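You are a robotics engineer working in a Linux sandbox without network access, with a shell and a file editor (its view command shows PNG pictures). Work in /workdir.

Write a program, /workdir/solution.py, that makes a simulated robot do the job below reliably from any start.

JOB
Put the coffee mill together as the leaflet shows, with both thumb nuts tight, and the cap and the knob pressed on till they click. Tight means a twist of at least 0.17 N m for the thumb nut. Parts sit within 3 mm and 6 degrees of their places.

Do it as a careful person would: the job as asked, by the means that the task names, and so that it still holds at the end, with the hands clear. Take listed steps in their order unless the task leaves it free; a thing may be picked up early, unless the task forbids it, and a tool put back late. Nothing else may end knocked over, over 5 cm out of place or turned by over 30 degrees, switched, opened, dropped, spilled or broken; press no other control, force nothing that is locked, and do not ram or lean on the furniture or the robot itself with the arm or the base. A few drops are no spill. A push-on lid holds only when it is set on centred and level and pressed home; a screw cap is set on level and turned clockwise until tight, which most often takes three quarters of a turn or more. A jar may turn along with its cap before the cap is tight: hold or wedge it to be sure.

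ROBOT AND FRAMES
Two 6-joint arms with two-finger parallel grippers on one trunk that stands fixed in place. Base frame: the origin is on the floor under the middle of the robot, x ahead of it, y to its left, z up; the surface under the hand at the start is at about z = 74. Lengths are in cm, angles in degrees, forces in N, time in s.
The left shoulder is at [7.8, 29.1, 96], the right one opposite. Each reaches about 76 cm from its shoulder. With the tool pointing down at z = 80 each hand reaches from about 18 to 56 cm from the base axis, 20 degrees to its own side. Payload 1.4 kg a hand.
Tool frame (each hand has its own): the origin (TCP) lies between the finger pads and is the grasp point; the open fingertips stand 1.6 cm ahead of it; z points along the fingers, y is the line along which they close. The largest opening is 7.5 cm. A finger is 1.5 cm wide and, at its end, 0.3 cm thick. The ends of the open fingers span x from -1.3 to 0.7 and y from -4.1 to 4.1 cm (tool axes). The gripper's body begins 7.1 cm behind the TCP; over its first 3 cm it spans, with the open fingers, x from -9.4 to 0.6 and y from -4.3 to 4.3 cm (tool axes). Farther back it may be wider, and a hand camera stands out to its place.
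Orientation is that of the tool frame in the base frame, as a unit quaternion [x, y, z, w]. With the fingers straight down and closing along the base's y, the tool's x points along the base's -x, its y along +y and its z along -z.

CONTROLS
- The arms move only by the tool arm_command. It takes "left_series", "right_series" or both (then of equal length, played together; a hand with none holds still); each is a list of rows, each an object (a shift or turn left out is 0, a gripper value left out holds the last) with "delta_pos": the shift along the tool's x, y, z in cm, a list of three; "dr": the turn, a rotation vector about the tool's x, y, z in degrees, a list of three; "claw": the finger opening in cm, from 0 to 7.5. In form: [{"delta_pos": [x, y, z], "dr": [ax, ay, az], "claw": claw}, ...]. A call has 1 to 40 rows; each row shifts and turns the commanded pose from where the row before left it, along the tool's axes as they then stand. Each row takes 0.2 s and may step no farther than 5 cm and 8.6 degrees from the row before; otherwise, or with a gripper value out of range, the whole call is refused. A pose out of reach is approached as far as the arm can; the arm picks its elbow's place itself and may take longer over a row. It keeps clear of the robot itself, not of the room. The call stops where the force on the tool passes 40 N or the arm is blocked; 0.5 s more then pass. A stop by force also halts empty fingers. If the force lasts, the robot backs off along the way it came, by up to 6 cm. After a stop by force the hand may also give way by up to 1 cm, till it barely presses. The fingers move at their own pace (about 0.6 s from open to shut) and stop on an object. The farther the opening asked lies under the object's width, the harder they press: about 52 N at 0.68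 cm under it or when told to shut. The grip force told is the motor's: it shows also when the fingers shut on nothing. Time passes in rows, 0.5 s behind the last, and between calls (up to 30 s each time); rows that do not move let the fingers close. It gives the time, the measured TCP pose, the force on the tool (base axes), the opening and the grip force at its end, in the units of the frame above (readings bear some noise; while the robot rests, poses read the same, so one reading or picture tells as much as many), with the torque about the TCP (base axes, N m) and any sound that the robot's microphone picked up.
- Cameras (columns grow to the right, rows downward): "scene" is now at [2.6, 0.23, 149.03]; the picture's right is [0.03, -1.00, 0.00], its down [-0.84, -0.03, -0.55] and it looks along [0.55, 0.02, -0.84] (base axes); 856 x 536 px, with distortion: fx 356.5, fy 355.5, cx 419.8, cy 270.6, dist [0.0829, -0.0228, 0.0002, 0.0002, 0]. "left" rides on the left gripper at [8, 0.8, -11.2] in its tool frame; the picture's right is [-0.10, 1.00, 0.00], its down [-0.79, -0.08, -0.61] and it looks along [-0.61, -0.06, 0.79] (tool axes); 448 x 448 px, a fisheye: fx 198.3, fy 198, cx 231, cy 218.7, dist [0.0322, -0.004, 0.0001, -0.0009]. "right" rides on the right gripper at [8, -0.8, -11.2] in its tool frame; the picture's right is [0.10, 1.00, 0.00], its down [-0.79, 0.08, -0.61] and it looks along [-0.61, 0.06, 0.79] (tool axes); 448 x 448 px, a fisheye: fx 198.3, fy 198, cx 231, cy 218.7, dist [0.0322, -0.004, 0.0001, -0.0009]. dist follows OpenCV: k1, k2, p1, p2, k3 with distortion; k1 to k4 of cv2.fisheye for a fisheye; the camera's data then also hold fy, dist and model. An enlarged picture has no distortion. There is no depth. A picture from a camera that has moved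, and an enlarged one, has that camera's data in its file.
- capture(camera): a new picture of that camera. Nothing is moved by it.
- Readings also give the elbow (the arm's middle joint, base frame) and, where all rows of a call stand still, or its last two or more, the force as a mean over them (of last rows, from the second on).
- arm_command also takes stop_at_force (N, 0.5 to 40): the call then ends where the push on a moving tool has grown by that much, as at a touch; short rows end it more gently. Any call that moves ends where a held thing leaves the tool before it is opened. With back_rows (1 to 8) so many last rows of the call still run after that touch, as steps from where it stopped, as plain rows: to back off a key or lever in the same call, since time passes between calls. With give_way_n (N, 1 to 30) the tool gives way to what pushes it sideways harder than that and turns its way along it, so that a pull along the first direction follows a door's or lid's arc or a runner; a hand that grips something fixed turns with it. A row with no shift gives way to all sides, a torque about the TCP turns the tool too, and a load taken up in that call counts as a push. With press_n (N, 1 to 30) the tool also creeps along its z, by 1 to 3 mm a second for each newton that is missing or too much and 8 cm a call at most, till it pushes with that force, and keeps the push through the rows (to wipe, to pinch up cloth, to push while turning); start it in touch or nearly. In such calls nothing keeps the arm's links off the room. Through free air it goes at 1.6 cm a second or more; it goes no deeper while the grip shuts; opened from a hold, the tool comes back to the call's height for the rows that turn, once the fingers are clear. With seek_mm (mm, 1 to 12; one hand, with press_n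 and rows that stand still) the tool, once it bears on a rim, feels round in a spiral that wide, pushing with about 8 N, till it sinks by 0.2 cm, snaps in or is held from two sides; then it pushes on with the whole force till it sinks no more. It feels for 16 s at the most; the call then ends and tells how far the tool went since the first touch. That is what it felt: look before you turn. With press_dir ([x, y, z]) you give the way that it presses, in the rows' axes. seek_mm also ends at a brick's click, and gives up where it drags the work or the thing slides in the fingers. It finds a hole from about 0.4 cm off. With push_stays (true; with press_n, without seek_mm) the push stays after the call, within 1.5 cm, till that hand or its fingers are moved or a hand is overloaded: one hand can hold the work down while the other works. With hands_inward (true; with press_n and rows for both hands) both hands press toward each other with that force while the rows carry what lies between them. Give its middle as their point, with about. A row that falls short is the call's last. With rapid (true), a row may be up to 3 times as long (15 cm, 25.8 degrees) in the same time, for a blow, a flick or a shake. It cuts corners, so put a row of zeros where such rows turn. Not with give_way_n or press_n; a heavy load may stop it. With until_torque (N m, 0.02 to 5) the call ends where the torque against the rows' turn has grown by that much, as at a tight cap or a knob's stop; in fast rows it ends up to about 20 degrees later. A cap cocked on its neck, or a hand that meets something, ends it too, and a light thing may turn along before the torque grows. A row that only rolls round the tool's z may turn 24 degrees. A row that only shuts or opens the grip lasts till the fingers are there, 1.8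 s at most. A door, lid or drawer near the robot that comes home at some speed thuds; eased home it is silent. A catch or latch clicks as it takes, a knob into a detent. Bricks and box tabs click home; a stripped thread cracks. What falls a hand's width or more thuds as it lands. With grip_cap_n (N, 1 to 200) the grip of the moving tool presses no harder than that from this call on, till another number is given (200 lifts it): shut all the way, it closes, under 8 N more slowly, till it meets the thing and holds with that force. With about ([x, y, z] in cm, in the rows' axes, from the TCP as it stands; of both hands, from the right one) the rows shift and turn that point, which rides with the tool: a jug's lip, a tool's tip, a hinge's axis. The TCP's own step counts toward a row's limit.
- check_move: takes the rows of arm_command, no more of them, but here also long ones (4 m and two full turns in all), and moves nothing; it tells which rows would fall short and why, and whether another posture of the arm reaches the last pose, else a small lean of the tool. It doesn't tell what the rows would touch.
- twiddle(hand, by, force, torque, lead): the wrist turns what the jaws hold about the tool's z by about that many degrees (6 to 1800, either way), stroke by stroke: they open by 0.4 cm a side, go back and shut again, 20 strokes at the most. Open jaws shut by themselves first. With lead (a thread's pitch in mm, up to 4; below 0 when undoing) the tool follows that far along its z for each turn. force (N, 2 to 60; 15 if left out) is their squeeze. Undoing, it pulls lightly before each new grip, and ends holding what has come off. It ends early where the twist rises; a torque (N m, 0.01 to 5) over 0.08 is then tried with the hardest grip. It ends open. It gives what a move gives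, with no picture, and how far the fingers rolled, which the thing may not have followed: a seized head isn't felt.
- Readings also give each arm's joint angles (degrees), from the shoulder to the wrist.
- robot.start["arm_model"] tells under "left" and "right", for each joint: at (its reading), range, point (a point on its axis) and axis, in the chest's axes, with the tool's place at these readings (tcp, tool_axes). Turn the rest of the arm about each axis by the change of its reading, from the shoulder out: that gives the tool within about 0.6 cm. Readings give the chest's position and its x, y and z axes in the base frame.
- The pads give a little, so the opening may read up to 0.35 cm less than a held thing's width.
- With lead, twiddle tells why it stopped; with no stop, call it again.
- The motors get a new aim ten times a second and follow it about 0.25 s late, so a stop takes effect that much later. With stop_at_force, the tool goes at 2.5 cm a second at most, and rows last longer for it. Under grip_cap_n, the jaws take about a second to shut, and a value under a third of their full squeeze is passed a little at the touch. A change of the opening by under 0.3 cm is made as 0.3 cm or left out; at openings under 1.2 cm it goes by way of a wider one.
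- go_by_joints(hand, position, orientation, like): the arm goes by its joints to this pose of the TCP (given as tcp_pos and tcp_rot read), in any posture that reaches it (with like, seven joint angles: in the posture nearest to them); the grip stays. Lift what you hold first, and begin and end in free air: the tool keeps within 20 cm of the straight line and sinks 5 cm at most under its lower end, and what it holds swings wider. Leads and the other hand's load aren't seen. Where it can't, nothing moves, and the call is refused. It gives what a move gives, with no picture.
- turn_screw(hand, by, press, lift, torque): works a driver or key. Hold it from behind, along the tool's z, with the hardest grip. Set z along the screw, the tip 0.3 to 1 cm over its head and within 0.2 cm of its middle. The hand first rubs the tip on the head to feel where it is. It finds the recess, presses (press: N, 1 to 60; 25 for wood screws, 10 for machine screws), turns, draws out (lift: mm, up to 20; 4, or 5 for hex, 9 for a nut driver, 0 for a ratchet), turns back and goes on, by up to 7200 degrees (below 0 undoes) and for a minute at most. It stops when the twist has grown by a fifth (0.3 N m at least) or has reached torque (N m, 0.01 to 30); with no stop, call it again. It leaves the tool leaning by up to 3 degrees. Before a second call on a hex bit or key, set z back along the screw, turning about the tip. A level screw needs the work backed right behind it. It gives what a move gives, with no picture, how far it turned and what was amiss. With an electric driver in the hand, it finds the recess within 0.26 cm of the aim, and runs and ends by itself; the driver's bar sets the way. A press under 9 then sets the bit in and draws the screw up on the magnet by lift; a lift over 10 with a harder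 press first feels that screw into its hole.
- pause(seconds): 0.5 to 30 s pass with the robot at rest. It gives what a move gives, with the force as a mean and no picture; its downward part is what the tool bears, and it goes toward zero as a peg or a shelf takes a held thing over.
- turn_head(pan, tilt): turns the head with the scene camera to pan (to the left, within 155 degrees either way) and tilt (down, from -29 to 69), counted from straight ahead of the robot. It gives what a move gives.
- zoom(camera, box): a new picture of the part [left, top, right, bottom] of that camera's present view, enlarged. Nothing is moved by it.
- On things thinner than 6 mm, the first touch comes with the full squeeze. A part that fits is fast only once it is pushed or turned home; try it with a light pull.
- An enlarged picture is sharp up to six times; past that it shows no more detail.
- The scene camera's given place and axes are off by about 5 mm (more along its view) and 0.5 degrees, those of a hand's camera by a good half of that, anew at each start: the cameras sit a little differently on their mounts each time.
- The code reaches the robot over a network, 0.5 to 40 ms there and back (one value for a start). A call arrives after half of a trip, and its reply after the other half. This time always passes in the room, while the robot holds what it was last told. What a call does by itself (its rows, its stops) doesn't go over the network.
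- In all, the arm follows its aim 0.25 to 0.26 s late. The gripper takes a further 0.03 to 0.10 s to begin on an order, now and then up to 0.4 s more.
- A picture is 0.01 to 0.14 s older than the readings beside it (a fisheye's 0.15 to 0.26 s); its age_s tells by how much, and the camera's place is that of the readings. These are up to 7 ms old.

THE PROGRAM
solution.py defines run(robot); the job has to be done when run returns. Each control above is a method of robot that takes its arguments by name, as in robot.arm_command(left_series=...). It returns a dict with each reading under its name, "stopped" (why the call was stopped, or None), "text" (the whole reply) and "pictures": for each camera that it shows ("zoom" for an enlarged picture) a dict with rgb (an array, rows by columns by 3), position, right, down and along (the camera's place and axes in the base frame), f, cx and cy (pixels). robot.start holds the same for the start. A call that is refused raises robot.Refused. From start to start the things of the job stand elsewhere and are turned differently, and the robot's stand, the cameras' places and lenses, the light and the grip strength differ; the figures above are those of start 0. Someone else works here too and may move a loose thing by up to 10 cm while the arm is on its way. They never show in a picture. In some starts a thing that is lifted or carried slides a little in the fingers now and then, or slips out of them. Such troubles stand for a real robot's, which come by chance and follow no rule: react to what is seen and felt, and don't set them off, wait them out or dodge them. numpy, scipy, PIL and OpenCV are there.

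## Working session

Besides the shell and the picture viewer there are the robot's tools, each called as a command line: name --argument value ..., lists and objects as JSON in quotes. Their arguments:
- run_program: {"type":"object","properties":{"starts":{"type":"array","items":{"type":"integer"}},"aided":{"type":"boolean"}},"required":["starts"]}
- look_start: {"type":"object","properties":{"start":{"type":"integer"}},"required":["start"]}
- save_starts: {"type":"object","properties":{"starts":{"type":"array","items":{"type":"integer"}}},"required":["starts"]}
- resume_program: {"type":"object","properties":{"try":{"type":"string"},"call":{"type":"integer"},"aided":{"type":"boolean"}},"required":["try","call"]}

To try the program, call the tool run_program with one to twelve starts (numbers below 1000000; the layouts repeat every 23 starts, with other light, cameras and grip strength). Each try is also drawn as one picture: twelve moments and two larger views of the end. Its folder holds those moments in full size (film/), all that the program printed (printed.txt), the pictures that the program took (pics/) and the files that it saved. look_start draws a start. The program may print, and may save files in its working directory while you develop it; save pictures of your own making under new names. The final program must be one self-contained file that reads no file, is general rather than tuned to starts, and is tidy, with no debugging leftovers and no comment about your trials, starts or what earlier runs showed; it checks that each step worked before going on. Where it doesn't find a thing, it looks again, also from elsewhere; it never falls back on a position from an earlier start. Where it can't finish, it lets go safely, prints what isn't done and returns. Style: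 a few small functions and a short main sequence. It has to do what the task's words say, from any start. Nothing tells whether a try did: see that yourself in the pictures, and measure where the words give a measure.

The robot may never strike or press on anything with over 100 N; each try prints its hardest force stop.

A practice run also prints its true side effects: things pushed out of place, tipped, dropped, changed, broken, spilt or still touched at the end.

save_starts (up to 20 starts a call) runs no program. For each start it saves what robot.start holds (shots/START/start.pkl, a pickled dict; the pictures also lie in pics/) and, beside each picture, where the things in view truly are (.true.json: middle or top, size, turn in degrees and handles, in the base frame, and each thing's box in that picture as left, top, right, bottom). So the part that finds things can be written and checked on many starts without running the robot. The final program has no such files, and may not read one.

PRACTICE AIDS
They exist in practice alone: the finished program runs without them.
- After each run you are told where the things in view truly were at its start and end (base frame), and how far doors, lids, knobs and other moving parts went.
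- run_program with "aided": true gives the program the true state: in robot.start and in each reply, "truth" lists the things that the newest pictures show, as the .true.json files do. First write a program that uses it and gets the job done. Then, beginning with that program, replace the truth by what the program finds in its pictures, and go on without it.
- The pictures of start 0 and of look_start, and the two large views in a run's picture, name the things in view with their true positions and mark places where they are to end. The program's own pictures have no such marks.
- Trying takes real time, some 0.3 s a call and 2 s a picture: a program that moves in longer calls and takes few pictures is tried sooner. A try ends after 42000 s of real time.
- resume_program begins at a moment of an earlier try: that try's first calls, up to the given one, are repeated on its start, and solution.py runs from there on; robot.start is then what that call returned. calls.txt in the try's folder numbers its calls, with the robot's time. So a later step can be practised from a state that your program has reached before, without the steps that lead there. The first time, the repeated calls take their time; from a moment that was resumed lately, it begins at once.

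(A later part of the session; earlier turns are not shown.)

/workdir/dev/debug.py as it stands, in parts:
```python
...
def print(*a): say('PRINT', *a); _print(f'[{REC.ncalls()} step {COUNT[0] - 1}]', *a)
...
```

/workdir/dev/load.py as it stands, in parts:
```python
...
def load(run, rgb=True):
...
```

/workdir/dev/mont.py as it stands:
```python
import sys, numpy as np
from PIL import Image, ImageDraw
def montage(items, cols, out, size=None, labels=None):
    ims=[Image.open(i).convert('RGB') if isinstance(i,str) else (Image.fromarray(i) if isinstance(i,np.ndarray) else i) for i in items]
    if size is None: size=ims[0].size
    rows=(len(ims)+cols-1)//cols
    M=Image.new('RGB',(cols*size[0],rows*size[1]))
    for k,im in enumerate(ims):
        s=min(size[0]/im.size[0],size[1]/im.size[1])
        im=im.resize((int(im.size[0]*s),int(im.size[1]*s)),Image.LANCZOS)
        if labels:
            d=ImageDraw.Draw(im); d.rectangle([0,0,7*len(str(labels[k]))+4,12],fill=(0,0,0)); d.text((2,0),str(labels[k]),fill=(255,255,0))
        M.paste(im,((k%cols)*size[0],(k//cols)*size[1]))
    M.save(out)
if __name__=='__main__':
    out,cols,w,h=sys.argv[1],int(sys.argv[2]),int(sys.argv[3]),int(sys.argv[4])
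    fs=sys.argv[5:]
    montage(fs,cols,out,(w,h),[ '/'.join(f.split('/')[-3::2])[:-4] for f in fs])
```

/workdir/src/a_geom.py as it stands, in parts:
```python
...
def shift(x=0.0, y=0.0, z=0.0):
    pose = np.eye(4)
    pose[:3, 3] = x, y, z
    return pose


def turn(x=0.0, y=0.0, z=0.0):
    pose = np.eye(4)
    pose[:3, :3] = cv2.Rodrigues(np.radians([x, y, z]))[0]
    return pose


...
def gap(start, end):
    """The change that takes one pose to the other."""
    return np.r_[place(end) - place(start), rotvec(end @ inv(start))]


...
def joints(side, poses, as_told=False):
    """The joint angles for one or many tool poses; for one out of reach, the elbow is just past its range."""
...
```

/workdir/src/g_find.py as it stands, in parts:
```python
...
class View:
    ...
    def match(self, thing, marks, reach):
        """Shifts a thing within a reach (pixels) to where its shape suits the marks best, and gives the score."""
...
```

```bash
cd /workdir && awk '/STEP 14/,0' runs/036_start9/log.txt | cut -c1-210 | sed 's/\] \[[-0-9., ]*\]$/]/' | head -190
```

```text
[621 1575s] STEP 14 the knob
[622 1584s] pick right knob [ 23.85 -16.85  74.00] lean 0 w 2.9 q [ 30.00  18.00 137.00  26.00  -1.00  30.00]
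[624 1592s]   watch r knob 0.93 [-0.29  0.06 -0.02 -0.20  0.83  0.02]
[625 1596s]     ease settle [ 0.03 -0.17  0.01 -0.19 -0.08  0.08]
[626 1596s]   watch r knob 0.90 [ 0.03 -0.05 -0.05 -0.22  0.67 -0.05]
[627 1599s]     ease reach_down [-0.12 -0.09  0.12 -0.18  0.36 -0.03]
[628 1602s]     ease settle [-0.11 -0.05  0.10 -0.30  0.36 -0.03]
[629 1603s]     grip (0,) 2.75
[631 1605s]   see_load r knob 0.85 [ 0.01 -0.07 -0.06 -0.25  1.89  0.00] 
[634 1637s]   watch r case 0.76 [ 0.04  0.05 -0.02 -0.08 -0.14  0.10]
[635 1641s]     ease settle [-0.08 -0.09 -0.13 -0.42  0.13  0.08]
[636 1641s]   see_load r knob 0.84 [-0.01  0.02 -0.04  0.06 -0.14 -0.00] 
[637 1641s]   watch r case 0.77 [-0.02 -0.02 -0.01 -0.13 -0.02  0.07]
[638 1641s]   check_seated r crank 0.72 [ 0.05 -0.10  0.21 -5.44 -8.27 -1.64] 
[639 1641s]   watch r case 0.77 [ 0.00 -0.02 -0.00 -0.09 -0.01  0.03]
[640 1641s]   check_seated r crank 0.71 [ 0.06 -0.10  0.22 -5.30 -8.51 -1.79] 
[641 1641s]   watch r case 0.77 [ 0.00 -0.01 -0.00 -0.07 -0.01  0.02]
[642 1641s]   check_seated r crank 0.71 [ 0.06 -0.10  0.20 -5.42 -8.32 -1.66] 
[643 1641s]   watch r case 0.77 [ 0.00 -0.01 -0.00 -0.05 -0.02  0.02]
[643 1641s] PRINT Trouble: the crank does not sit right
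[653 1680s] SURVEY case(47.8,3.1,-134) drawer(28.6,-14.6,179) leaflet(58.3,-35.1,-37) holder(35.8,-16.2,46) missing []
[656 1718s]   watch r case 0.74 [ 0.17  0.13  0.01 -0.15  0.01 -0.08]
[657 1723s]     ease settle [ 0.05  0.08  0.18  0.35 -0.07 -0.15]
[658 1723s]   see_load r knob 0.82 [ 0.00 -0.01  0.02  0.01  0.02  0.00] 
[659 1723s]   watch r case 0.76 [-0.11 -0.06 -0.00 -0.21  0.21 -0.06]
[660 1723s]   check_seated r crank 0.70 [ 0.06 -0.11  0.24 -5.46 -8.25 -1.76] 
[661 1723s]   watch r case 0.76 [-0.05 -0.04  0.01 -0.18  0.19  0.01]
[662 1723s]   check_seated r crank 0.70 [ 0.07 -0.12  0.25 -5.39 -8.35 -1.80] 
[663 1723s]   watch r case 0.76 [-0.04 -0.03  0.01 -0.12  0.14  0.00]
[664 1723s]   check_seated r crank 0.71 [ 0.07 -0.13  0.26 -5.38 -8.38 -1.79] 
[665 1723s]   watch r case 0.75 [-0.02 -0.02  0.01 -0.10  0.13  0.01]
[665 1723s] PRINT Trouble: the crank does not sit right
[665 1723s] put down [ 23.64 -16.82  73.99] 0
[668 1751s]   see_load r knob 0.90 [-0.02 -0.00  0.03  0.05 -0.04 -0.00] 
[669 1755s]     ease settle [ 0.03  0.02  0.02 -0.02 -0.08  0.08]
[670 1758s]     ease put_down [ 0.09  0.01  0.15  0.09 -0.20  0.08]
[681 1769s] SURVEY case(47.8,3.1,-134) drawer(28.6,-14.6,179) knob(23.9,-16.9) leaflet(58.3,-35.1,-37) holder(35.6,-15.7,50) missing []
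[681 1769s] pick right knob [ 23.88 -16.87  74.00] lean 0 w 2.9 q [ 30.00  18.00 137.00  26.00  -1.00  30.00]
[683 1785s]   watch r knob 0.91 [-0.22  0.05 -0.01 -0.10  0.74  0.01]
[684 1789s]     ease settle [ 0.04  0.02  0.03 -0.22  0.18 -0.18]
[685 1789s]   watch r knob 0.91 [ 0.02  0.01 -0.04 -0.02  0.60  0.01]
[686 1793s]     ease reach_down [-0.11 -0.10  0.07 -0.11  0.06 -0.06]
[687 1794s]     grip (0,) 2.75
[689 1796s]   see_load r knob 0.82 [-0.01 -0.10 -0.06  0.23  0.70 -0.00] 
[691 1814s]   watch r case 0.74 [-0.20  0.34  0.04 -0.07  0.92 -0.05]
[692 1818s]     ease settle [-0.00 -0.03  0.08 -0.18  0.08  0.06]
[693 1818s]   see_load r knob 0.86 [-0.01 -0.00 -0.00  0.01  0.18  0.01] 
[694 1818s]   watch r case 0.76 [-0.08 -0.11  0.00  0.01  0.58 -0.28]
[695 1818s]   check_seated r crank 0.87 [-0.01  0.00 -0.04 -0.38  1.19  0.64] 
[695 1818s]   TRUE case [-0.61 -0.20 -0.01  0.28] shaft[-0.1, -0.1, 5.4]y91t0 ring[-0.1, -0.1, 7.9]y-86t0 hopper[-0.1, 0.0, 9.7]y-135t0 lid[-0.1, 0.0, 13.9]y-154t0 spacer[-0.1, 0.0, 15.6]y-37t1 crank[-0.1, -0.0
[696 1821s]     ease settle [-0.00  0.02 -0.11  0.09 -0.03 -0.25]
[697 1824s]     ease slide_home [ 0.03 -0.05  0.05 -0.09 -0.06  0.06]
[698 1826s]     ease slide_home [-0.02  0.04  0.04  0.14  0.05  0.17]
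[701 1829s]   check_seated r knob 0.90 [-0.00  0.03 -0.12  0.76 -0.36  0.29] 
[701 1829s]   TRUE case [-0.61 -0.20 -0.01  0.28] shaft[-0.1, 0.0, 5.4]y91t0 ring[-0.1, -0.1, 7.9]y-86t0 hopper[-0.1, 0.0, 9.7]y-135t0 lid[-0.1, 0.0, 13.9]y-154t0 spacer[-0.1, 0.0, 15.6]y-38t1 crank[-0.1, -0.0,
[701 1829s] STEP 15 pressing it on
[703 1840s]   watch r case 0.71 [-0.12  0.11  0.11  0.40 -0.56 -0.49]
[705 1843s]   watch r case 0.64 [-0.04 -0.02  0.05  0.33 -0.17 -0.30]
[706 1846s]     ease settle [-0.04 -0.04 -0.01 -0.21 -0.32  0.06]
[707 1851s]     ease press_knob [-0.03 -0.08  0.12 -0.21 -0.07 -0.28]
[708 1857s]     grip (0, 6) 4.47
[709 1858s]   >> heard: snap
[709 1858s]     grip (0, 12) 4.33
[710 1859s]     grip (7.2,) 7.22
[711 1861s] STEP 16 the drawer
[712 1871s] pick left drawer [ 28.59 -14.59  74.00] lean 35 w 6.29 q [-56.00  39.00 107.00   4.00  20.00  30.00]
[714 1882s]   watch l drawer 0.83 [-0.07 -0.48  0.12 -0.23 -0.29  0.14]
[715 1886s]     ease settle [ 0.04  0.00 -0.02  0.00  0.19 -0.15]
[716 1886s]   watch l drawer 0.77 [ 0.08  0.11  0.14 -0.28  0.24  0.46]
[717 1890s]     ease reach_down [0.00 0.05 0.03 0.04 0.08 0.09]
[718 1892s]     grip (0,) 6.32
[720 1894s]   see_load l drawer 0.66 [-0.01  0.01 -0.05  0.18  0.16 -0.06] 
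[722 1905s]   watch l case 0.75 [ 0.34 -0.13 -0.22  0.09  0.39 -0.00]
[724 1910s]   watch l case 0.71 [-0.19  0.00 -0.18  0.34  0.23  0.65]
[725 1913s]     ease settle [-0.32  0.21 -0.24  0.09  0.66 -0.09]
[726 1915s]     ease settle [-0.06 -0.04 -0.01  0.21  0.28  0.28]
[727 1915s]   see_load l drawer 0.66 [ 0.04  0.04  0.04 -0.44 -0.64  0.63] 
[728 1915s]   watch l case 0.90 [-0.03 -0.13  0.17 -0.99 -1.13  0.59]
[729 1919s]     ease settle [ 0.03 -0.06  0.02  0.19 -0.07  0.27]
[730 1922s]     ease slide_home [-1.19  0.97 -0.35  1.81  2.66  0.80]
[730 1922s]   FEEL at [ 0.10 -0.61  6.94]
[742 1971s]   found at [ 0.09 -0.11  6.67]
[743 1975s]     ease slide_home [-0.35  0.28 -0.33  0.91  0.89  0.09]
[744 1978s]     ease slide_home [-0.36  0.30 -0.35  0.86  0.79  0.11]
[745 1981s]     ease slide_home [-0.41  0.41 -0.29  0.92  0.93  0.14]
[745 1981s]   FEEL at [ 0.07 -0.51  2.35]
[762 2050s] PRINT Trouble: the drawer does not go on
[772 2074s] SURVEY case(47.9,3.1,-134) leaflet(58.3,-35.1,-37) holder(35.6,-15.7,50) missing []
[775 2096s]   watch l case 0.76 [ 0.14 -0.22  0.10 -0.09  0.03 -1.17]
[777 2101s]   watch l case 0.65 [-0.08 -0.30 -0.34  0.93  1.46 -1.67]
[778 2105s]     ease settle [-0.04  0.02  0.01  0.22  0.13  0.29]
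[779 2105s]   see_load l drawer 0.67 [-0.10  0.11 -0.12  1.52  1.32  0.03] 
[780 2105s]   watch l case 0.87 [-0.07  0.27  0.17 -0.85 -1.11  1.24]
[781 2108s]     ease settle [-0.54  0.39 -0.37  0.91  1.36  0.26]
[782 2111s]     ease settle [-0.54  0.39 -0.38  0.72  1.12  0.54]
[783 2113s]     ease settle [-0.54  0.33 -0.34  0.76  1.30  0.24]
[784 2116s]     ease settle [-0.51  0.35 -0.36  0.86  1.15  0.18]
[784 2116s] PRINT Trouble: the hand did not get to its place
[784 2116s] put down [ 28.55 -14.88  74.04] 179
[786 2127s]   see_load l drawer 0.71 [-0.06 -0.00 -0.05  0.75  0.26 -0.64] 
[787 2131s]     ease settle [ 0.37 -0.51  0.63 -1.12 -0.98 -0.12]
[788 2134s]     ease settle [ 0.40 -0.70  0.59 -1.55 -0.95 -0.31]
[789 2136s]     ease settle [ 0.36 -0.63  0.55 -1.55 -0.95 -0.31]
[790 2139s]     ease settle [ 0.34 -0.56  0.54 -1.55 -0.75 -0.21]
[790 2139s] PRINT Trouble: the hand did not get to its place
[790 2139s] put down [ 28.55 -14.88  74.04] 179
[792 2141s]   see_load l drawer 0.70 [-0.01 -0.03 -0.02 -0.00  0.01 -0.03] 
[793 2145s]     ease settle [ 0.01 -0.07 -0.01 -0.12 -0.08 -0.02]
[794 2148s]     ease put_down [ 0.17 -0.24  0.29 -0.63 -0.23  0.03]
[805 2162s] SURVEY case(47.9,3.1,-134) drawer(28.7,-14.9,179) leaflet(58.3,-35.1,-37) holder(35.8,-16.0,52) missing []
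[805 2162s] pick left drawer [ 28.66 -14.86  74.00] lean 35 w 6.29 q [-57.00  40.00 106.00   5.00  20.00  29.00]
[807 2178s]   watch l drawer 0.82 [-0.01 -0.32  0.22 -0.25 -0.20  0.18]
[808 2183s]     ease settle [ 0.06  0.00 -0.04 -0.08  0.09  0.02]
[809 2183s]   watch l drawer 0.77 [ 0.13  0.11  0.04 -0.21  0.15  0.18]
[810 2187s]     ease reach_down [-0.06  0.01 -0.03  0.14  0.12  0.05]
[811 2188s]     grip (0,) 6.32
[813 2191s]   see_load l drawer 0.63 [-0.07  0.01 -0.06  0.17  0.05 -0.21] 
[815 2202s]   watch l case 0.75 [ 0.30 -0.12 -0.03 -0.01  0.42 -0.63]
[817 2207s]   watch l case 0.93 [-0.13  0.22  0.23 -1.55 -1.94  1.22]
[818 2210s]     ease settle [-0.35  0.20 -0.32  0.24  0.53  0.22]
[819 2212s]     ease settle [ 0.02 -0.02  0.05 -0.03  0.33 -0.01]
[820 2212s]   see_load l drawer 0.64 [ 0.04  0.04  0.05 -0.48 -0.65  0.59] 
[821 2212s]   watch l case 0.90 [-0.04  0.03  0.22 -1.33 -1.55  0.66]
[822 2216s]     ease settle [ 0.06 -0.05  0.05 -0.01  0.12 -0.19]
[823 2218s]     ease settle [-0.03 -0.05 -0.00  0.17  0.08  0.02]
[824 2221s]     ease slide_home [ 0.08 -0.03  0.08 -0.17 -0.17 -0.05]
[825 2225s]     ease slide_home [ 0.02 -0.02  0.03 -0.24  0.01  0.05]
[826 2228s]     ease slide_home [ 0.09  0.07  0.06  0.24 -0.07  0.06]
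[827 2231s]     ease slide_home [ 0.11 -0.02  0.02  0.03  0.11 -0.29]
[830 2235s]   check_seated l drawer 0.70 [ 0.11  0.20  0.16  0.57 -1.06 -0.38] 
[830 2235s]   TRUE case [-0.41 -0.07  0.04  0.52] shaft[0.0, 0.0, 5.4]y91t0 ring[-0.0, -0.1, 7.9]y-86t0 hopper[-0.1, -0.1, 9.7]y-135t0 lid[-0.1, -0.1, 13.9]y-154t0 spacer[-0.1, -0.1, 15.6]y-38t1 crank[0.0, -0.0
[830 2235s] STEP 17 shutting it
[832 2240s]   watch l case 0.76 [ 0.00  0.20 -0.02  0.35 -0.01  0.20]
[834 2244s]   watch l case 0.68 [-0.10 -0.05 -0.05 -0.09 -0.15 -0.06]
[835 2247s]     ease settle [-0.06  0.01 -0.10 -0.12  0.07 -0.10]
[836 2252s]     ease shut_drawer [-0.73  0.52 -0.43  0.68  1.71  0.34]
[840 2260s]   watch l case 0.76 [0.20 0.05 0.01 0.28 0.17 0.07]
[842 2262s]   watch l case 0.76 [-0.12 -0.06  0.01  0.22  0.11 -0.06]
[843 2262s]   check_seated l drawer 0.70 [-0.08  0.14  0.27 -0.64 -0.05 -0.62] 
[843 2262s]   TRUE case [-0.48 -0.06  0.04  0.32] shaft[0.0, 0.0, 5.4]y91t0 ring[-0.0, -0.1, 7.9]y-86t0 hopper[-0.1, -0.1, 9.7]y-135t0 lid[-0.1, -0.1, 13.9]y-154t0 spacer[-0.1, -0.1, 15.6]y-38t1 crank[0.0, -0.0
```

```bash
cd /workdir && python dev/mont.py tmp/m.png 3 448 448 runs/036_start9/v0638.jpg runs/036_start9/v0695.jpg runs/036_start9/v0728.jpg runs/036_start9/v0780.jpg runs/036_start9/v0821.jpg runs/036_start9/v0786.jpg && cat dev/load.py | head -30
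```

```text
import pickle, glob, numpy as np, sys
from PIL import Image
sys.path.insert(0, '/workdir/dev')
from mont import montage
np.set_printoptions(suppress=True, precision=2, linewidth=200)
def load(run, rgb=True):
    d = glob.glob(f'/workdir/runs/{run}')[0]
    log = pickle.load(open(d + '/log.pkl', 'rb'))
    fs = sorted(glob.glob(d + '/pics/*.png'), key=lambda f: int(f.split('/')[-1].split('_')[0]))
    n = sum(len(e[2]['pictures']) for e in log if e[0] != 'start')
    fs = fs[len(fs) - n:]
    pics = []
    for i, (name, kw, r) in enumerate(log):
        if name == 'start': continue
        for c, p in r['pictures'].items():
            p['file'] = fs[p['index']]; p['camera'] = kw.get('camera', c); p['kind'] = name; p['at'] = i; p['truth'] = truth(r)
            if rgb: p['rgb'] = np.array(Image.open(p['file']).convert('RGB'))
            pics.append(p)
    return log, pics
def truth(r):
    T = {}
    for t in r.get('truth', []):
        n = t['name'].split()[-1].replace('burr', 'ring')
        if n in T: n += '2'
        T[n] = t
    return T
```

View /workdir/tmp/m.png

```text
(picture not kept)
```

```bash
cd /workdir && grep -n "SEATS = " -B22 -A16 src/f_plan.py; cat dev/lay.py | head -30; grep -n "PUSHES\|SHUT\|PINCHES" src/f_plan.py
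```

```text
50-
51-for _kind, *_sizes in [("shaft", 6, 0.1), ("ring", 1.4, 1.2, 2.8), ("nut", 0.8, 0.35, 1.39), ("spacer", 0.5, 0.15, 1.02),
52-                       ("cap", 0.7, 0.12, 1.77), ("knob", 2.3, 0.7)]:
53-    GRIPS[_kind] += lying_grips(_kind, *_sizes)
54-
55-
56-@dataclass
57-class Seat:
58-    base: str  # the part that it goes on
59-    places: list  # in the base's frame
60-    turns: range  # in which it looks the same
61-    way: float  # how far it slides to get there
62-    drop: float = 0  # how far it sinks when it is let go
63-    twist: float = 0  # by which its turn is tried either way when it does not go on
64-    axes: np.ndarray = field(default_factory=shift)  # in which it slides down z
65-
66-    def before(self, distance):
67-        return shift(*self.axes[:3, 2] * distance)
68-
69-
70-PIN = 8.21
71-SHUT = -2.13
72:SEATS = {
73-    "shaft": Seat("case", [shift(z=5.4)], ROUND[::6], 4.3),
74-    "ring": Seat("case", [shift(z=8.15)], ROUND, 10.65, drop=0.25),
75-    "hopper": Seat("case", [shift(z=DECK) @ turn(z=45)], ROUND[::12], 9.1, twist=1.5),
76-    "nut": Seat("case", [shift(5, 5, 10.7), shift(-5, -5, 10.7)], ROUND, 0.8),
77-    "lid": Seat("case", [shift(z=13.92)], ROUND, 4.9),
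78-    "spacer": Seat("case", [shift(z=15.62)], ROUND, 3.2),
79-    "crank": Seat("shaft", [shift(z=11.23)], ROUND[:1], 2.2, twist=12),
80-    "cap": Seat("case", [shift(z=18)], ROUND, 0.8),
81-    "knob": Seat("crank", [shift(PIN, 0, 1.08)], ROUND, 1),
82-    "drawer": Seat("case", [shift(0, SHUT - 3, 1.38)], ROUND[:1], 7, drop=0.25, axes=turn(x=90)),
83-}
84-
85-# ---------------------------------------------------------------- choosing poses that suit the arms
86-
87-BODY = np.c_[corners(GRIPPER), np.ones(len(GRIPPER) * 8)].T
88-FLANKS = np.vstack([np.linspace((x0, side * y0, z0, 1), (x1, side * y1, z1, 1), 6) for side in (1, -1)
import sys,glob,time,json
sys.path.insert(0,'/workdir/dev')
from load import *
for f in sorted(glob.glob('/workdir/src/[a-z]_*.py')): exec(compile(open(f).read(),f,'exec'))
def true_pose(n, t):
    T = shift(*t['centre'][:2], t['foot_top_z'][0]) @ turn(z=t['yaw'])
    return T @ shift(-4.2) if n == 'crank' else T @ turn(z=45) if n == 'hopper' else T
def layout(s):
    log,pics=load(f'005_start{s}' if s else '010_start0',False); T={}
    for e in (log if s else log[:6]): T.update(truth(e[2]))
    if 'holder' not in T: T['holder']=dict(T['shaft'],foot_top_z=[74,76])
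    return [Thing(n.strip('2'),true_pose(n.strip('2'),t)) for n,t in T.items() if n!='leaflet']
class Hull:
    def __init__(s,things,wide=False): s.e=ConvexHull(np.vstack([t.points[:,:2] for t in things]+[[(33,-45),(33,35),(60,-45),(60,35)]]*wide)).equations
    def margin(s,p): return 2-(np.asarray(p)@s.e[:,:2].T+s.e[:,2]).max(-1)
71:SHUT = -2.13
82:    "drawer": Seat("case", [shift(0, SHUT - 3, 1.38)], ROUND[:1], 7, drop=0.25, axes=turn(x=90)),
320:PINCHES = np.array([[hand_pose((PIN, 0, 2), heading, 90) @ turn(z=roll) @ shift(0.4, 0, 1.3 - back) for back in (0, 4.5)]
322:PINCHES = PINCHES[clear_of(seated("crank").pose @ PINCHES, 7, "case", "hopper", "lid", "shaft", "cap").all(1)]
323:PUSHES = np.array([[hand_pose((0, SHUT - 6.06 - out, 3.2), heading, lean) @ shift(0.55) for out in (0, 4.5)]
343:        for work in [(site @ PUSHES, 1), (site @ seated("crank").pose @ PINCHES, 7), *map(held, ("drawer", "crank", "hopper", "knob"))])
363:                if max(comfort(side, standing(*spot, angle) @ PUSHES).min(1).max() for side in SHOULDER) > ENOUGH:
```

```bash
cd /workdir && python - <<'E'
import pickle, numpy as np
log=pickle.load(open('runs/036_start9/log.pkl','rb'))
n=0
for name,kw,r in log:
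    if name not in('note','start'): n+=1
    if n in (728,) and 'truth' in r:
        for t in r['truth']:
            if 'drawer' in t['name'] or 'case' in t['name']: print(t)
    if name=='arm_command' and (729<=n<=747 or 778<=n<=794 or 822<=n<=827): print(n, r['left_tcp_pos'], r['left_contact_force'], r['left_wrist_torque'], r['left_grip_width'])
E
```

```text
{'name': 'coffee mill case', 'centre': [47.3, 3.1, 79.7], 'size': [13.6, 13.6, 11.5], 'yaw': -134.0, 'tilt': 0, 'foot_top_z': [74.0, 85.5]}
{'name': 'grounds drawer', 'centre': [38.0, 12.4, 77.5], 'size': [6.4, 12.2, 4.4], 'yaw': -133.0, 'tilt': 0, 'foot_top_z': [75.3, 79.7]}
729 [35.32, 14.73, 78.06] [-0.5, -0.4, -0.7] [-0.01, 0.02, -0.02] 6.32
730 [35.56, 14.32, 77.71] [-4.2, 3.7, 4.0] [-0.15, -0.3, 0.1] 6.32
731 [35.65, 14.37, 78.25] [-1.1, 0.9, -1.6] [0.04, -0.01, 0.0] 6.32
732 [35.69, 14.38, 78.07] [-1.7, 2.6, -0.9] [-0.01, -0.02, 0.0] 6.32
733 [35.61, 14.31, 78.13] [-0.8, 1.0, 0.0] [-0.03, -0.06, -0.05] 6.32
734 [35.73, 14.43, 78.11] [-1.7, 1.7, -1.5] [0.04, 0.0, 0.0] 6.32
735 [35.66, 14.34, 77.99] [0.1, 1.1, -1.0] [0.0, 0.0, -0.01] 6.32
736 [35.61, 14.6, 77.91] [-1.3, 2.0, 0.0] [0.06, 0.02, 0.03] 6.32
737 [35.59, 14.59, 78.14] [-0.8, 1.9, -1.2] [0.05, 0.01, 0.04] 6.32
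738 [35.39, 14.39, 78.01] [-2.1, 1.4, -0.4] [0.04, 0.03, -0.02] 6.32
739 [35.63, 14.33, 78.07] [0.2, 1.8, 0.2] [-0.02, 0.02, -0.02] 6.32
740 [35.76, 14.46, 78.08] [-1.8, 0.6, -1.3] [0.07, 0.08, 0.05] 6.32
741 [35.71, 14.4, 78.3] [-0.7, 1.6, -0.7] [-0.07, -0.03, -0.01] 6.32
742 [35.68, 14.32, 77.88] [-2.2, 1.5, -1.3] [-0.03, -0.09, 0.0] 6.32
743 [36.75, 13.16, 77.61] [-0.3, 0.5, -1.6] [0.04, 0.08, 0.0] 6.32
744 [37.8, 12.13, 77.6] [0.2, 0.4, -1.2] [0.05, 0.08, -0.01] 6.32
745 [38.8, 11.21, 77.67] [0.2, 0.6, -1.4] [0.09, 0.12, -0.01] 6.32
746 [38.71, 11.32, 77.98] [-0.3, -0.5, -1.7] [0.15, 0.1, 0.02] 6.32
747 [38.79, 11.36, 77.88] [-0.7, 0.6, -1.8] [0.15, 0.13, -0.03] 6.32
778 [35.14, 15.23, 78.03] [-0.6, 1.0, -0.1] [0.09, 0.03, 0.04] 6.32
781 [35.07, 15.14, 77.61] [-1.5, 0.2, -0.6] [0.04, 0.0, 0.0] 6.32
782 [35.07, 15.14, 77.6] [-0.8, 1.1, -1.1] [0.03, 0.01, 0.04] 6.32
783 [35.07, 15.08, 77.64] [-3.1, 1.5, 0.1] [0.0, -0.04, 0.08] 6.32
784 [35.1, 15.1, 77.62] [-2.0, 2.0, -0.5] [0.05, 0.02, 0.07] 6.32
785 [28.59, -10.55, 81.07] [0.8, 1.3, 0.0] [0.03, 0.0, 0.03] 6.32
787 [28.62, -10.97, 78.99] [0.4, 0.3, -0.3] [-0.04, -0.05, 0.0] 6.32
788 [28.65, -11.17, 78.95] [-0.2, 0.5, 1.5] [-0.01, -0.05, 0.02] 6.32
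789 [28.61, -11.1, 78.91] [0.3, -1.3, 1.6] [-0.1, -0.06, 0.01] 6.32
790 [28.59, -11.03, 78.89] [-0.6, 1.2, 1.0] [-0.15, -0.08, 0.03] 6.32
791 [28.23, -10.34, 80.18] [0.1, -0.1, -1.8] [-0.02, -0.01, 0.0] 6.32
793 [28.27, -10.51, 78.36] [0.3, 1.4, -0.2] [0.05, 0.0, -0.03] 6.32
794 [28.42, -10.71, 77.16] [-0.3, -0.1, 1.1] [0.03, 0.05, -0.01] 6.32
822 [35.49, 14.75, 77.98] [0.7, -0.4, -1.3] [-0.01, -0.01, -0.04] 6.32
823 [35.4, 14.75, 77.93] [0.6, 0.3, -0.7] [0.0, 0.05, 0.0] 6.32
824 [36.93, 13.35, 78.03] [-0.7, 0.4, -0.5] [0.01, 0.02, 0.01] 6.32
825 [38.35, 11.89, 78.0] [0.3, 0.4, -0.4] [0.02, 0.01, -0.03] 6.32
826 [39.86, 10.55, 78.05] [0.4, 0.2, -0.8] [0.02, 0.0, 0.01] 6.32
827 [40.81, 9.53, 78.03] [-0.7, 0.6, -0.7] [-0.01, 0.05, 0.02] 6.32
```

```bash
cd /workdir && cat > tmp/aimlog.py <<'E'
import sys; sys.path.insert(0,'/workdir/dev')
from lay import *
run,side,a,b=sys.argv[1],sys.argv[2],int(sys.argv[3]),int(sys.argv[4])
log=pickle.load(open(f'/workdir/runs/{run}/log.pkl','rb'))
def P(r):
    p=shift(*r[side+'_tcp_pos']); p[:3,:3]=Rotation.from_quat(r[side+'_tcp_rot']).as_matrix(); return p
aim=P(log[0][2]); n=0
for name,kw,r in log:
    if name not in('note','start'): n+=1
    if name=='go_by_joints' and kw['hand']==side:
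        aim=shift(*kw['position']); aim[:3,:3]=Rotation.from_quat(kw['orientation']).as_matrix(); print(n,'relax')
    if name=='arm_command' and side+'_series' in kw:
        for row in kw[side+'_series']: aim=aim@shift(*row.get('delta_pos',[0,0,0]))@turn(*row.get('dr',[0,0,0]))
        if a<=n<=b:
            q=joints(side,P(r),as_told=True); print(n,len(kw[side+'_series']),q.round(),(joints(side,aim,as_told=True)-q).round(1),gap(P(r),aim)[:3], r[side+'_contact_force'])
E
python tmp/aimlog.py 036_start9 left 712 827 | awk 'NR<16 || NR>24 && NR<31 || NR>42'; grep -n "LIMITS" src/a_geom.py | head -3
```

```text
713 40 [-56.  30. 103.  18.  20.  30.] [-0.4  0.4 -0.2 -0.6 -0.1  0.1] [-0.15 -0.38 -0.13] [-0.4, 1.2, 0.7]
715 16 [-57.  35. 104.  12.  20.  30.] [-0.2 -0.2  0.2 -0.2 -0.2 -0.2] [-0.06 -0.04  0.07] [0.5, 0.6, -0.2]
717 17 [-57.  39. 106.   5.  20.  29.] [-0.1  0.  -0.  -0.1 -0.   0. ] [-0.03 -0.09  0.02] [0.2, 0.0, 0.2]
718 2 [-57.  39. 106.   5.  20.  30.] [-0.1 -0.   0.2 -0.6 -0.1 -0.1] [ 0.02 -0.1   0.  ] [0.0, 0.5, 0.4]
719 9 [-57.  32. 103.  16.  20.  30.] [-0.  -0.7 -0.3  0.1  0.   0. ] [ 0.15 -0.3   0.72] [0.2, 0.0, -1.8]
721 34 [-21.  -2. 143.   8.  14.  21.] [ 0.3  0.1 -0.7 -0.2 -0.  -0.2] [ 0.56 -0.07  0.35] [-0.4, 0.8, -0.5]
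723 12 [-21.  13. 147. -12.  14.  20.] [-0.1  0.1  0.5 -1.3 -0.2 -0.2] [ 0.09 -0.05 -0.03] [0.4, -0.4, 0.2]
725 12 [-23.  16. 145. -12.  13.  19.] [-0.3 -0.2 -0.3 -0.2 -0.4 -0.2] [ 0.32 -0.22  0.24] [-0.9, 1.8, -1.0]
726 10 [-23.  15. 145. -12.  12.  18.] [-0.  -0.2 -0.1 -0.6  0.   0.2] [ 0.38 -0.17  0.26] [-0.4, 0.6, -0.7]
729 10 [-24.  17. 142. -11.  12.  18.] [ 0.1 -0.2 -0.1 -0.4  0.3  0.3] [ 0.31 -0.15  0.23] [-0.5, -0.4, -0.7]
730 13 [-25.  19. 138.  -6.  11.  17.] [-0.4  0.5 -0.8 -3.7  0.7  0.2] [ 1.52 -1.17  0.6 ] [-4.2, 3.7, 4.0]
731 18 [-24.  17. 141. -10.  12.  18.] [-0.2 -0.4 -0.7 -2.1  0.9  0. ] [ 1.16 -0.9   0.91] [-1.1, 0.9, -1.6]
732 18 [-24.  17. 141. -10.  12.  18.] [-0.2 -0.5 -0.4 -2.5  0.9  0. ] [ 1.15 -0.89  0.9 ] [-1.7, 2.6, -0.9]
733 18 [-24.  17. 141. -10.  12.  18.] [-0.2 -0.4 -0.4 -2.7  1.   0.1] [ 1.12 -0.93  0.87] [-0.8, 1.0, 0.0]
734 18 [-24.  17. 141. -10.  12.  18.] [-0.1 -0.5 -0.7 -1.9  0.9  0.2] [ 1.17 -0.88  0.95] [-1.7, 1.7, -1.5]
744 13 [-27.  23. 133.  -7.  10.  16.] [-0.  -0.4 -0.3 -1.1  0.4 -0. ] [ 0.68 -0.5   0.61] [0.2, 0.4, -1.2]
745 13 [-27.  25. 130.  -6.  10.  15.] [-0.2 -0.2 -0.4 -1.5  0.3 -0.1] [ 0.73 -0.62  0.55] [0.2, 0.6, -1.4]
746 18 [-27.  24. 131.  -6.  10.  16.] [-0.1 -0.8 -0.7 -2.6  1.2 -0.1] [ 1.33 -1.1   1.26] [-0.3, -0.5, -1.7]
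747 18 [-27.  24. 131.  -7.  11.  16.] [-0.2 -0.7 -0.7 -2.4  0.8 -0.1] [ 1.32 -1.07  1.21] [-0.7, 0.6, -1.8]
748 18 [-27.  24. 131.  -7.  10.  15.] [-0.2 -0.9 -0.8 -1.9  0.9  0.1] [ 1.24 -1.08  1.3 ] [0.1, 0.8, -3.1]
749 18 [-27.  24. 130.  -6.  11.  16.] [-0.1 -0.9 -0.5 -2.6  0.9  0. ] [ 1.26 -1.04  1.25] [-0.2, 0.3, -3.4]
762 10 [-23.  15. 145. -11.  13.  20.] [ 0.3 -0.5  0.  -0.7  0.5  0.2] [ 0.44 -0.13  0.39] [0.1, -1.3, -0.9]
763 40 [ 60. -16. 135.  28.   1.   4.] [-0.1 -0.7 -0.4 -0.2 -0.3 -0.3] [0.15 0.29 0.62] [-0.2, -1.3, -3.3]
764 14 [ 78. -36. 126.  56.  -2.  -0.] [ 0.4 -0.3 -0.5 -0.1  0.4  0.4] [-0.03  0.18  0.43] [-0.1, 0.0, -2.4]
773 40 [ -5.  10. 141.  -3.  10.  16.] [-0.1 -0.4  0.1 -0.5  0.1  0.2] [ 0.23 -0.12  0.28] [1.9, 1.5, -1.8]
774 11 [-21.  -1. 141.   8.  13.  20.] [-0.4 -0.2 -0.4 -0.2  0.1  0.1] [ 0.26 -0.35  0.36] [0.6, 0.1, -2.2]
776 16 [-22.  13. 146. -11.  14.  20.] [-0.   0.4 -0.1 -0.8  0.2  0.3] [ 0.22 -0.14 -0.04] [-0.1, -1.3, -0.9]
778 12 [-23.  16. 143. -10.  13.  20.] [ 0.  -0.1 -0.2 -0.7  0.3  0.4] [ 0.38 -0.21  0.24] [-0.6, 1.0, -0.1]
781 11 [-23.  17. 143. -12.  14.  19.] [-0.1 -0.3 -0.3 -1.8  0.4  0.1] [ 0.89 -0.57  0.61] [-1.5, 0.2, -0.6]
782 11 [-23.  17. 144. -12.  14.  19.] [-0.2 -0.3 -0.8 -2.   0.7  0.4] [ 1.24 -0.82  0.87] [-0.8, 1.1, -1.1]
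783 10 [-23.  17. 143. -12.  14.  19.] [-0.2 -0.4 -0.8 -3.   0.9  0.3] [ 1.58 -1.01  1.09] [-3.1, 1.5, 0.1]
784 10 [-23.  17. 143. -12.  14.  19.] [-0.2 -0.5 -0.9 -3.6  1.1  0.3] [ 1.88 -1.23  1.34] [-2.0, 2.0, -0.5]
785 39 [-56.  34. 106.   9.  21.  30.] [-0.3  0.5 -0.2 -0.3  0.3  0.3] [-0.16 -0.24 -0.18] [0.8, 1.3, 0.0]
787 15 [-56.  36. 108.   3.  21.  29.] [-0.   0.3  0.2  0.1  0.2 -0. ] [-0.21  0.17 -0.33] [0.4, 0.3, -0.3]
788 11 [-56.  37. 108.   2.  21.  29.] [-0.   0.4  0.6  0.9 -0.1 -0.2] [-0.48  0.7  -0.71] [-0.2, 0.5, 1.5]
789 11 [-56.  37. 108.   2.  21.  29.] [-0.   0.6  0.6  1.8 -0.2 -0.3] [-0.72  1.11 -1.07] [0.3, -1.3, 1.6]
790 11 [-56.  37. 108.   2.  21.  29.] [-0.1  0.8  0.7  2.7 -0.5 -0.4] [-0.96  1.47 -1.39] [-0.6, 1.2, 1.0]
791 7 [-56.  34. 107.   7.  21.  29.] [-0.1 -0.7 -0.2 -0.3 -0.1 -0.1] [ 0.2  -0.41  0.69] [0.1, -0.1, -1.8]
793 13 [-56.  37. 108.   3.  21.  29.] [-0.  -0.2 -0.2 -0.3  0.1  0.2] [ 0.15 -0.27  0.31] [0.3, 1.4, -0.2]
794 12 [-56.  39. 108.   0.  21.  29.] [-0.1  0.  -0.  -0.1 -0.1  0.2] [-0.01 -0.08  0.01] [-0.3, -0.1, 1.1]
795 3 [-56.  39. 108.   0.  21.  29.] [-0.1  0.   0.1 -0.   0.  -0. ] [-0.11 -0.   -0.04] [0.1, -0.9, -0.7]
796 8 [-56.  32. 106.  10.  21.  29.] [ 0.  -0.6 -0.1  0.1  0.1  0. ] [ 0.1  -0.15  0.53] [-0.7, -1.1, 0.2]
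797 34 [ 78. -36. 125.  56.  -2.   0.] [-0.3  0.2 -0.1 -0.1 -0.1 -0.2] [0.1  0.07 0.  ] [0.9, 0.9, -0.4]
806 40 [-57.  31. 102.  17.  19.  29.] [-0.   0.3  0.1 -0.4  0.2  0.5] [ 0.01 -0.1  -0.18] [0.3, 1.2, 0.6]
808 16 [-57.  35. 104.  11.  20.  29.] [-0.1 -0.1  0.   0.1 -0.2 -0. ] [-0.06 -0.    0.04] [-0.8, 0.3, -0.7]
810 18 [-57.  40. 106.   5.  19.  29.] [ 0.  -0.1  0.1 -0.2 -0.   0.1] [ 0.04 -0.01  0.04] [-0.5, -0.1, 0.3]
811 2 [-57.  40. 106.   5.  19.  29.] [ 0.  -0.1  0.1 -0.2  0.1  0.2] [ 0.02 -0.02  0.04] [-0.5, 0.2, -0.1]
812 9 [-57.  32. 103.  16.  20.  29.] [-0.1 -0.7 -0.5 -0.  -0.2 -0.2] [ 0.24 -0.42  0.82] [0.0, -1.2, -1.7]
814 34 [-22.  -1. 143.   7.  13.  19.] [-0.   0.2 -0.9 -0.1 -0.2 -0.2] [ 0.54 -0.17  0.34] [-1.2, 0.0, -1.9]
816 12 [-22.  14. 147. -12.  13.  19.] [ 0.   0.   0.3 -1.   0.2  0. ] [ 0.17 -0.1   0.06] [-0.4, 0.1, 0.6]
818 12 [-23.  16. 145. -13.  13.  18.] [-0.  -0.3 -0.6  0.3  0.1  0.1] [ 0.35 -0.2   0.32] [0.7, 1.0, -1.0]
819 10 [-23.  16. 144. -12.  13.  18.] [-0.1 -0.2 -0.2 -0.4 -0.1  0.1] [ 0.33 -0.18  0.27] [0.0, -0.1, -0.6]
822 10 [-23.  17. 142. -10.  13.  19.] [-0.1 -0.3 -0.  -0.5 -0.1 -0. ] [ 0.27 -0.15  0.25] [0.7, -0.4, -1.3]
823 9 [-24.  17. 142. -11.  13.  18.] [ 0.1 -0.3 -0.1 -0.4  0.2  0.2] [ 0.35 -0.13  0.29] [0.6, 0.3, -0.7]
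824 13 [-25.  20. 138. -10.  12.  17.] [-0.1 -0.2 -0.2 -0.2 -0.1  0.1] [ 0.23 -0.14  0.22] [-0.7, 0.4, -0.5]
825 14 [-26.  23. 133.  -8.  12.  16.] [-0.1 -0.2 -0.3 -0.2 -0.2  0.2] [ 0.29 -0.16  0.28] [0.3, 0.4, -0.4]
826 14 [-27.  26. 128.  -6.  10.  15.] [-0.1 -0.2 -0.  -0.6  0.2 -0. ] [ 0.21 -0.26  0.27] [0.4, 0.2, -0.8]
827 12 [-28.  28. 124.  -4.  11.  15.] [-0.1 -0.5  0.2 -0.7 -0.2 -0.2] [ 0.19 -0.16  0.31] [-0.7, 0.6, -0.7]
```

```bash
cd /workdir && cat > dev/stats.py <<'E'
"""stats.py glob: pecks and troubles by step; lowest shares"""
import sys,glob,re,collections,numpy as np
feel=collections.defaultdict(list); seen=collections.Counter(); shares=collections.defaultdict(list)
for d in sorted(x for g in sys.argv[1:] for x in glob.glob(f'/workdir/runs/{g}/log.txt')):
    name=d.split('/')[-2].replace('_start',':'); at=None
    for l in open(d):
        m=re.match(r'\[(\d+) \d+s\] (.*)',l)
        if not m: continue
        n,t=int(m[1]),m[2].strip()
        if t.startswith('STEP'): step=t[5:]; seen[step]+=1
        if t.startswith('FEEL'): at=n; h=t.split()[-1][:-1]
        if at and (t.startswith('found') or 'does not go on' in t): feel[step].append(f'{name}@{h}x{n-at}'+'!'*('go on' in t)); at=None
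        m=re.match(r'(watch|see_load|check_seated) . (\w+) ([\d.]+)',t)
        if m: shares[m[1],m[2]].append(float(m[3]))
for s in feel: print(s,seen[s],feel[s])
for k in sorted(shares): print(k,len(shares[k]),np.sort(shares[k])[:5],np.percentile(shares[k],[10,50]).round(2))
E
python dev/stats.py '03*'
```

```text
5 the first nut 9 ['030:1@0.88x1', '031:3@0.91x1', '031:9@0.94x5', '036:27@0.89x1', '036:28@0.89x3', '036:29@0.96x2', '036:35@0.96x4']
2 the shaft 9 ['031:3@0.98x1']
4 the hopper 9 ['031:3@1.65x1', '031:9@1.43x13', '031:9@1.11x17!']
7 the second nut 9 ['031:3@0.91x4', '036:25@0.88x1', '036:27@0.81x1', '036:9@0.86x7']
16 the drawer 7 ['036:29@7.62x1', '036:9@6.94x12', '036:9@2.35x17!']
3 the ring burr 9 ['036:35@1.32x1']
('check_seated', 'cap') 7 [0.87 0.87 0.87 0.91 0.91] [0.87 0.91]
('check_seated', 'crank') 21 [0.7  0.7  0.71 0.71 0.71] [0.71 0.79]
('check_seated', 'drawer') 14 [0.65 0.7  0.7  0.71 0.73] [0.7 0.8]
('check_seated', 'hopper') 9 [0.76 0.83 0.84 0.84 0.86] [0.82 0.86]
('check_seated', 'knob') 7 [0.88 0.9  0.91 0.93 0.93] [0.89 0.93]
('check_seated', 'lid') 8 [0.85 0.87 0.88 0.91 0.92] [0.86 0.92]
('check_seated', 'nut') 34 [0.48 0.51 0.54 0.57 0.57] [0.57 0.66]
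('check_seated', 'ring') 9 [0.94 0.95 0.95 0.96 0.96] [0.95 0.96]
('check_seated', 'shaft') 9 [0.73 0.73 0.76 0.77 0.77] [0.73 0.77]
('check_seated', 'spacer') 8 [0.73 0.74 0.78 0.78 0.79] [0.74 0.78]
('see_load', 'cap') 22 [0.74 0.75 0.77 0.77 0.77] [0.77 0.8 ]
('see_load', 'crank') 25 [0.69 0.78 0.78 0.79 0.8 ] [0.78 0.82]
('see_load', 'drawer') 35 [0.62 0.63 0.63 0.64 0.64] [0.64 0.7 ]
('see_load', 'hopper') 28 [0.82 0.82 0.82 0.83 0.84] [0.83 0.87]
('see_load', 'knob') 24 [0.76 0.77 0.77 0.77 0.78] [0.77 0.82]
('see_load', 'lid') 23 [0.77 0.77 0.78 0.78 0.79] [0.78 0.82]
('see_load', 'nut') 54 [0.45 0.53 0.55 0.55 0.56] [0.6 0.7]
('see_load', 'ring') 30 [0.74 0.79 0.82 0.82 0.82] [0.82 0.86]
('see_load', 'shaft') 22 [0.56 0.57 0.62 0.65 0.66] [0.62 0.7 ]
('see_load', 'spacer') 21 [0.85 0.87 0.87 0.87 0.87] [0.87 0.93]
('watch', 'cap') 33 [0.   0.14 0.8  0.81 0.83] [0.81 0.92]
('watch', 'case') 462 [0.13 0.33 0.48 0.5  0.56] [0.68 0.78]
('watch', 'crank') 32 [0.68 0.72 0.73 0.74 0.77] [0.74 0.86]
('watch', 'drawer') 38 [0.37 0.37 0.61 0.68 0.68] [0.68 0.77]
('watch', 'hopper') 32 [0.77 0.77 0.78 0.78 0.8 ] [0.78 0.84]
('watch', 'knob') 28 [0.83 0.84 0.85 0.86 0.86] [0.86 0.92]
('watch', 'lid') 30 [0.74 0.8  0.8  0.8  0.8 ] [0.8  0.85]
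('watch', 'nut') 77 [0.18 0.23 0.37 0.39 0.41] [0.61 0.69]
('watch', 'ring') 38 [0.29 0.3  0.69 0.72 0.74] [0.73 0.83]
('watch', 'shaft') 27 [0.34 0.62 0.64 0.66 0.67] [0.65 0.73]
('watch', 'spacer') 29 [0.09 0.29 0.56 0.71 0.73] [0.68 0.87]
```

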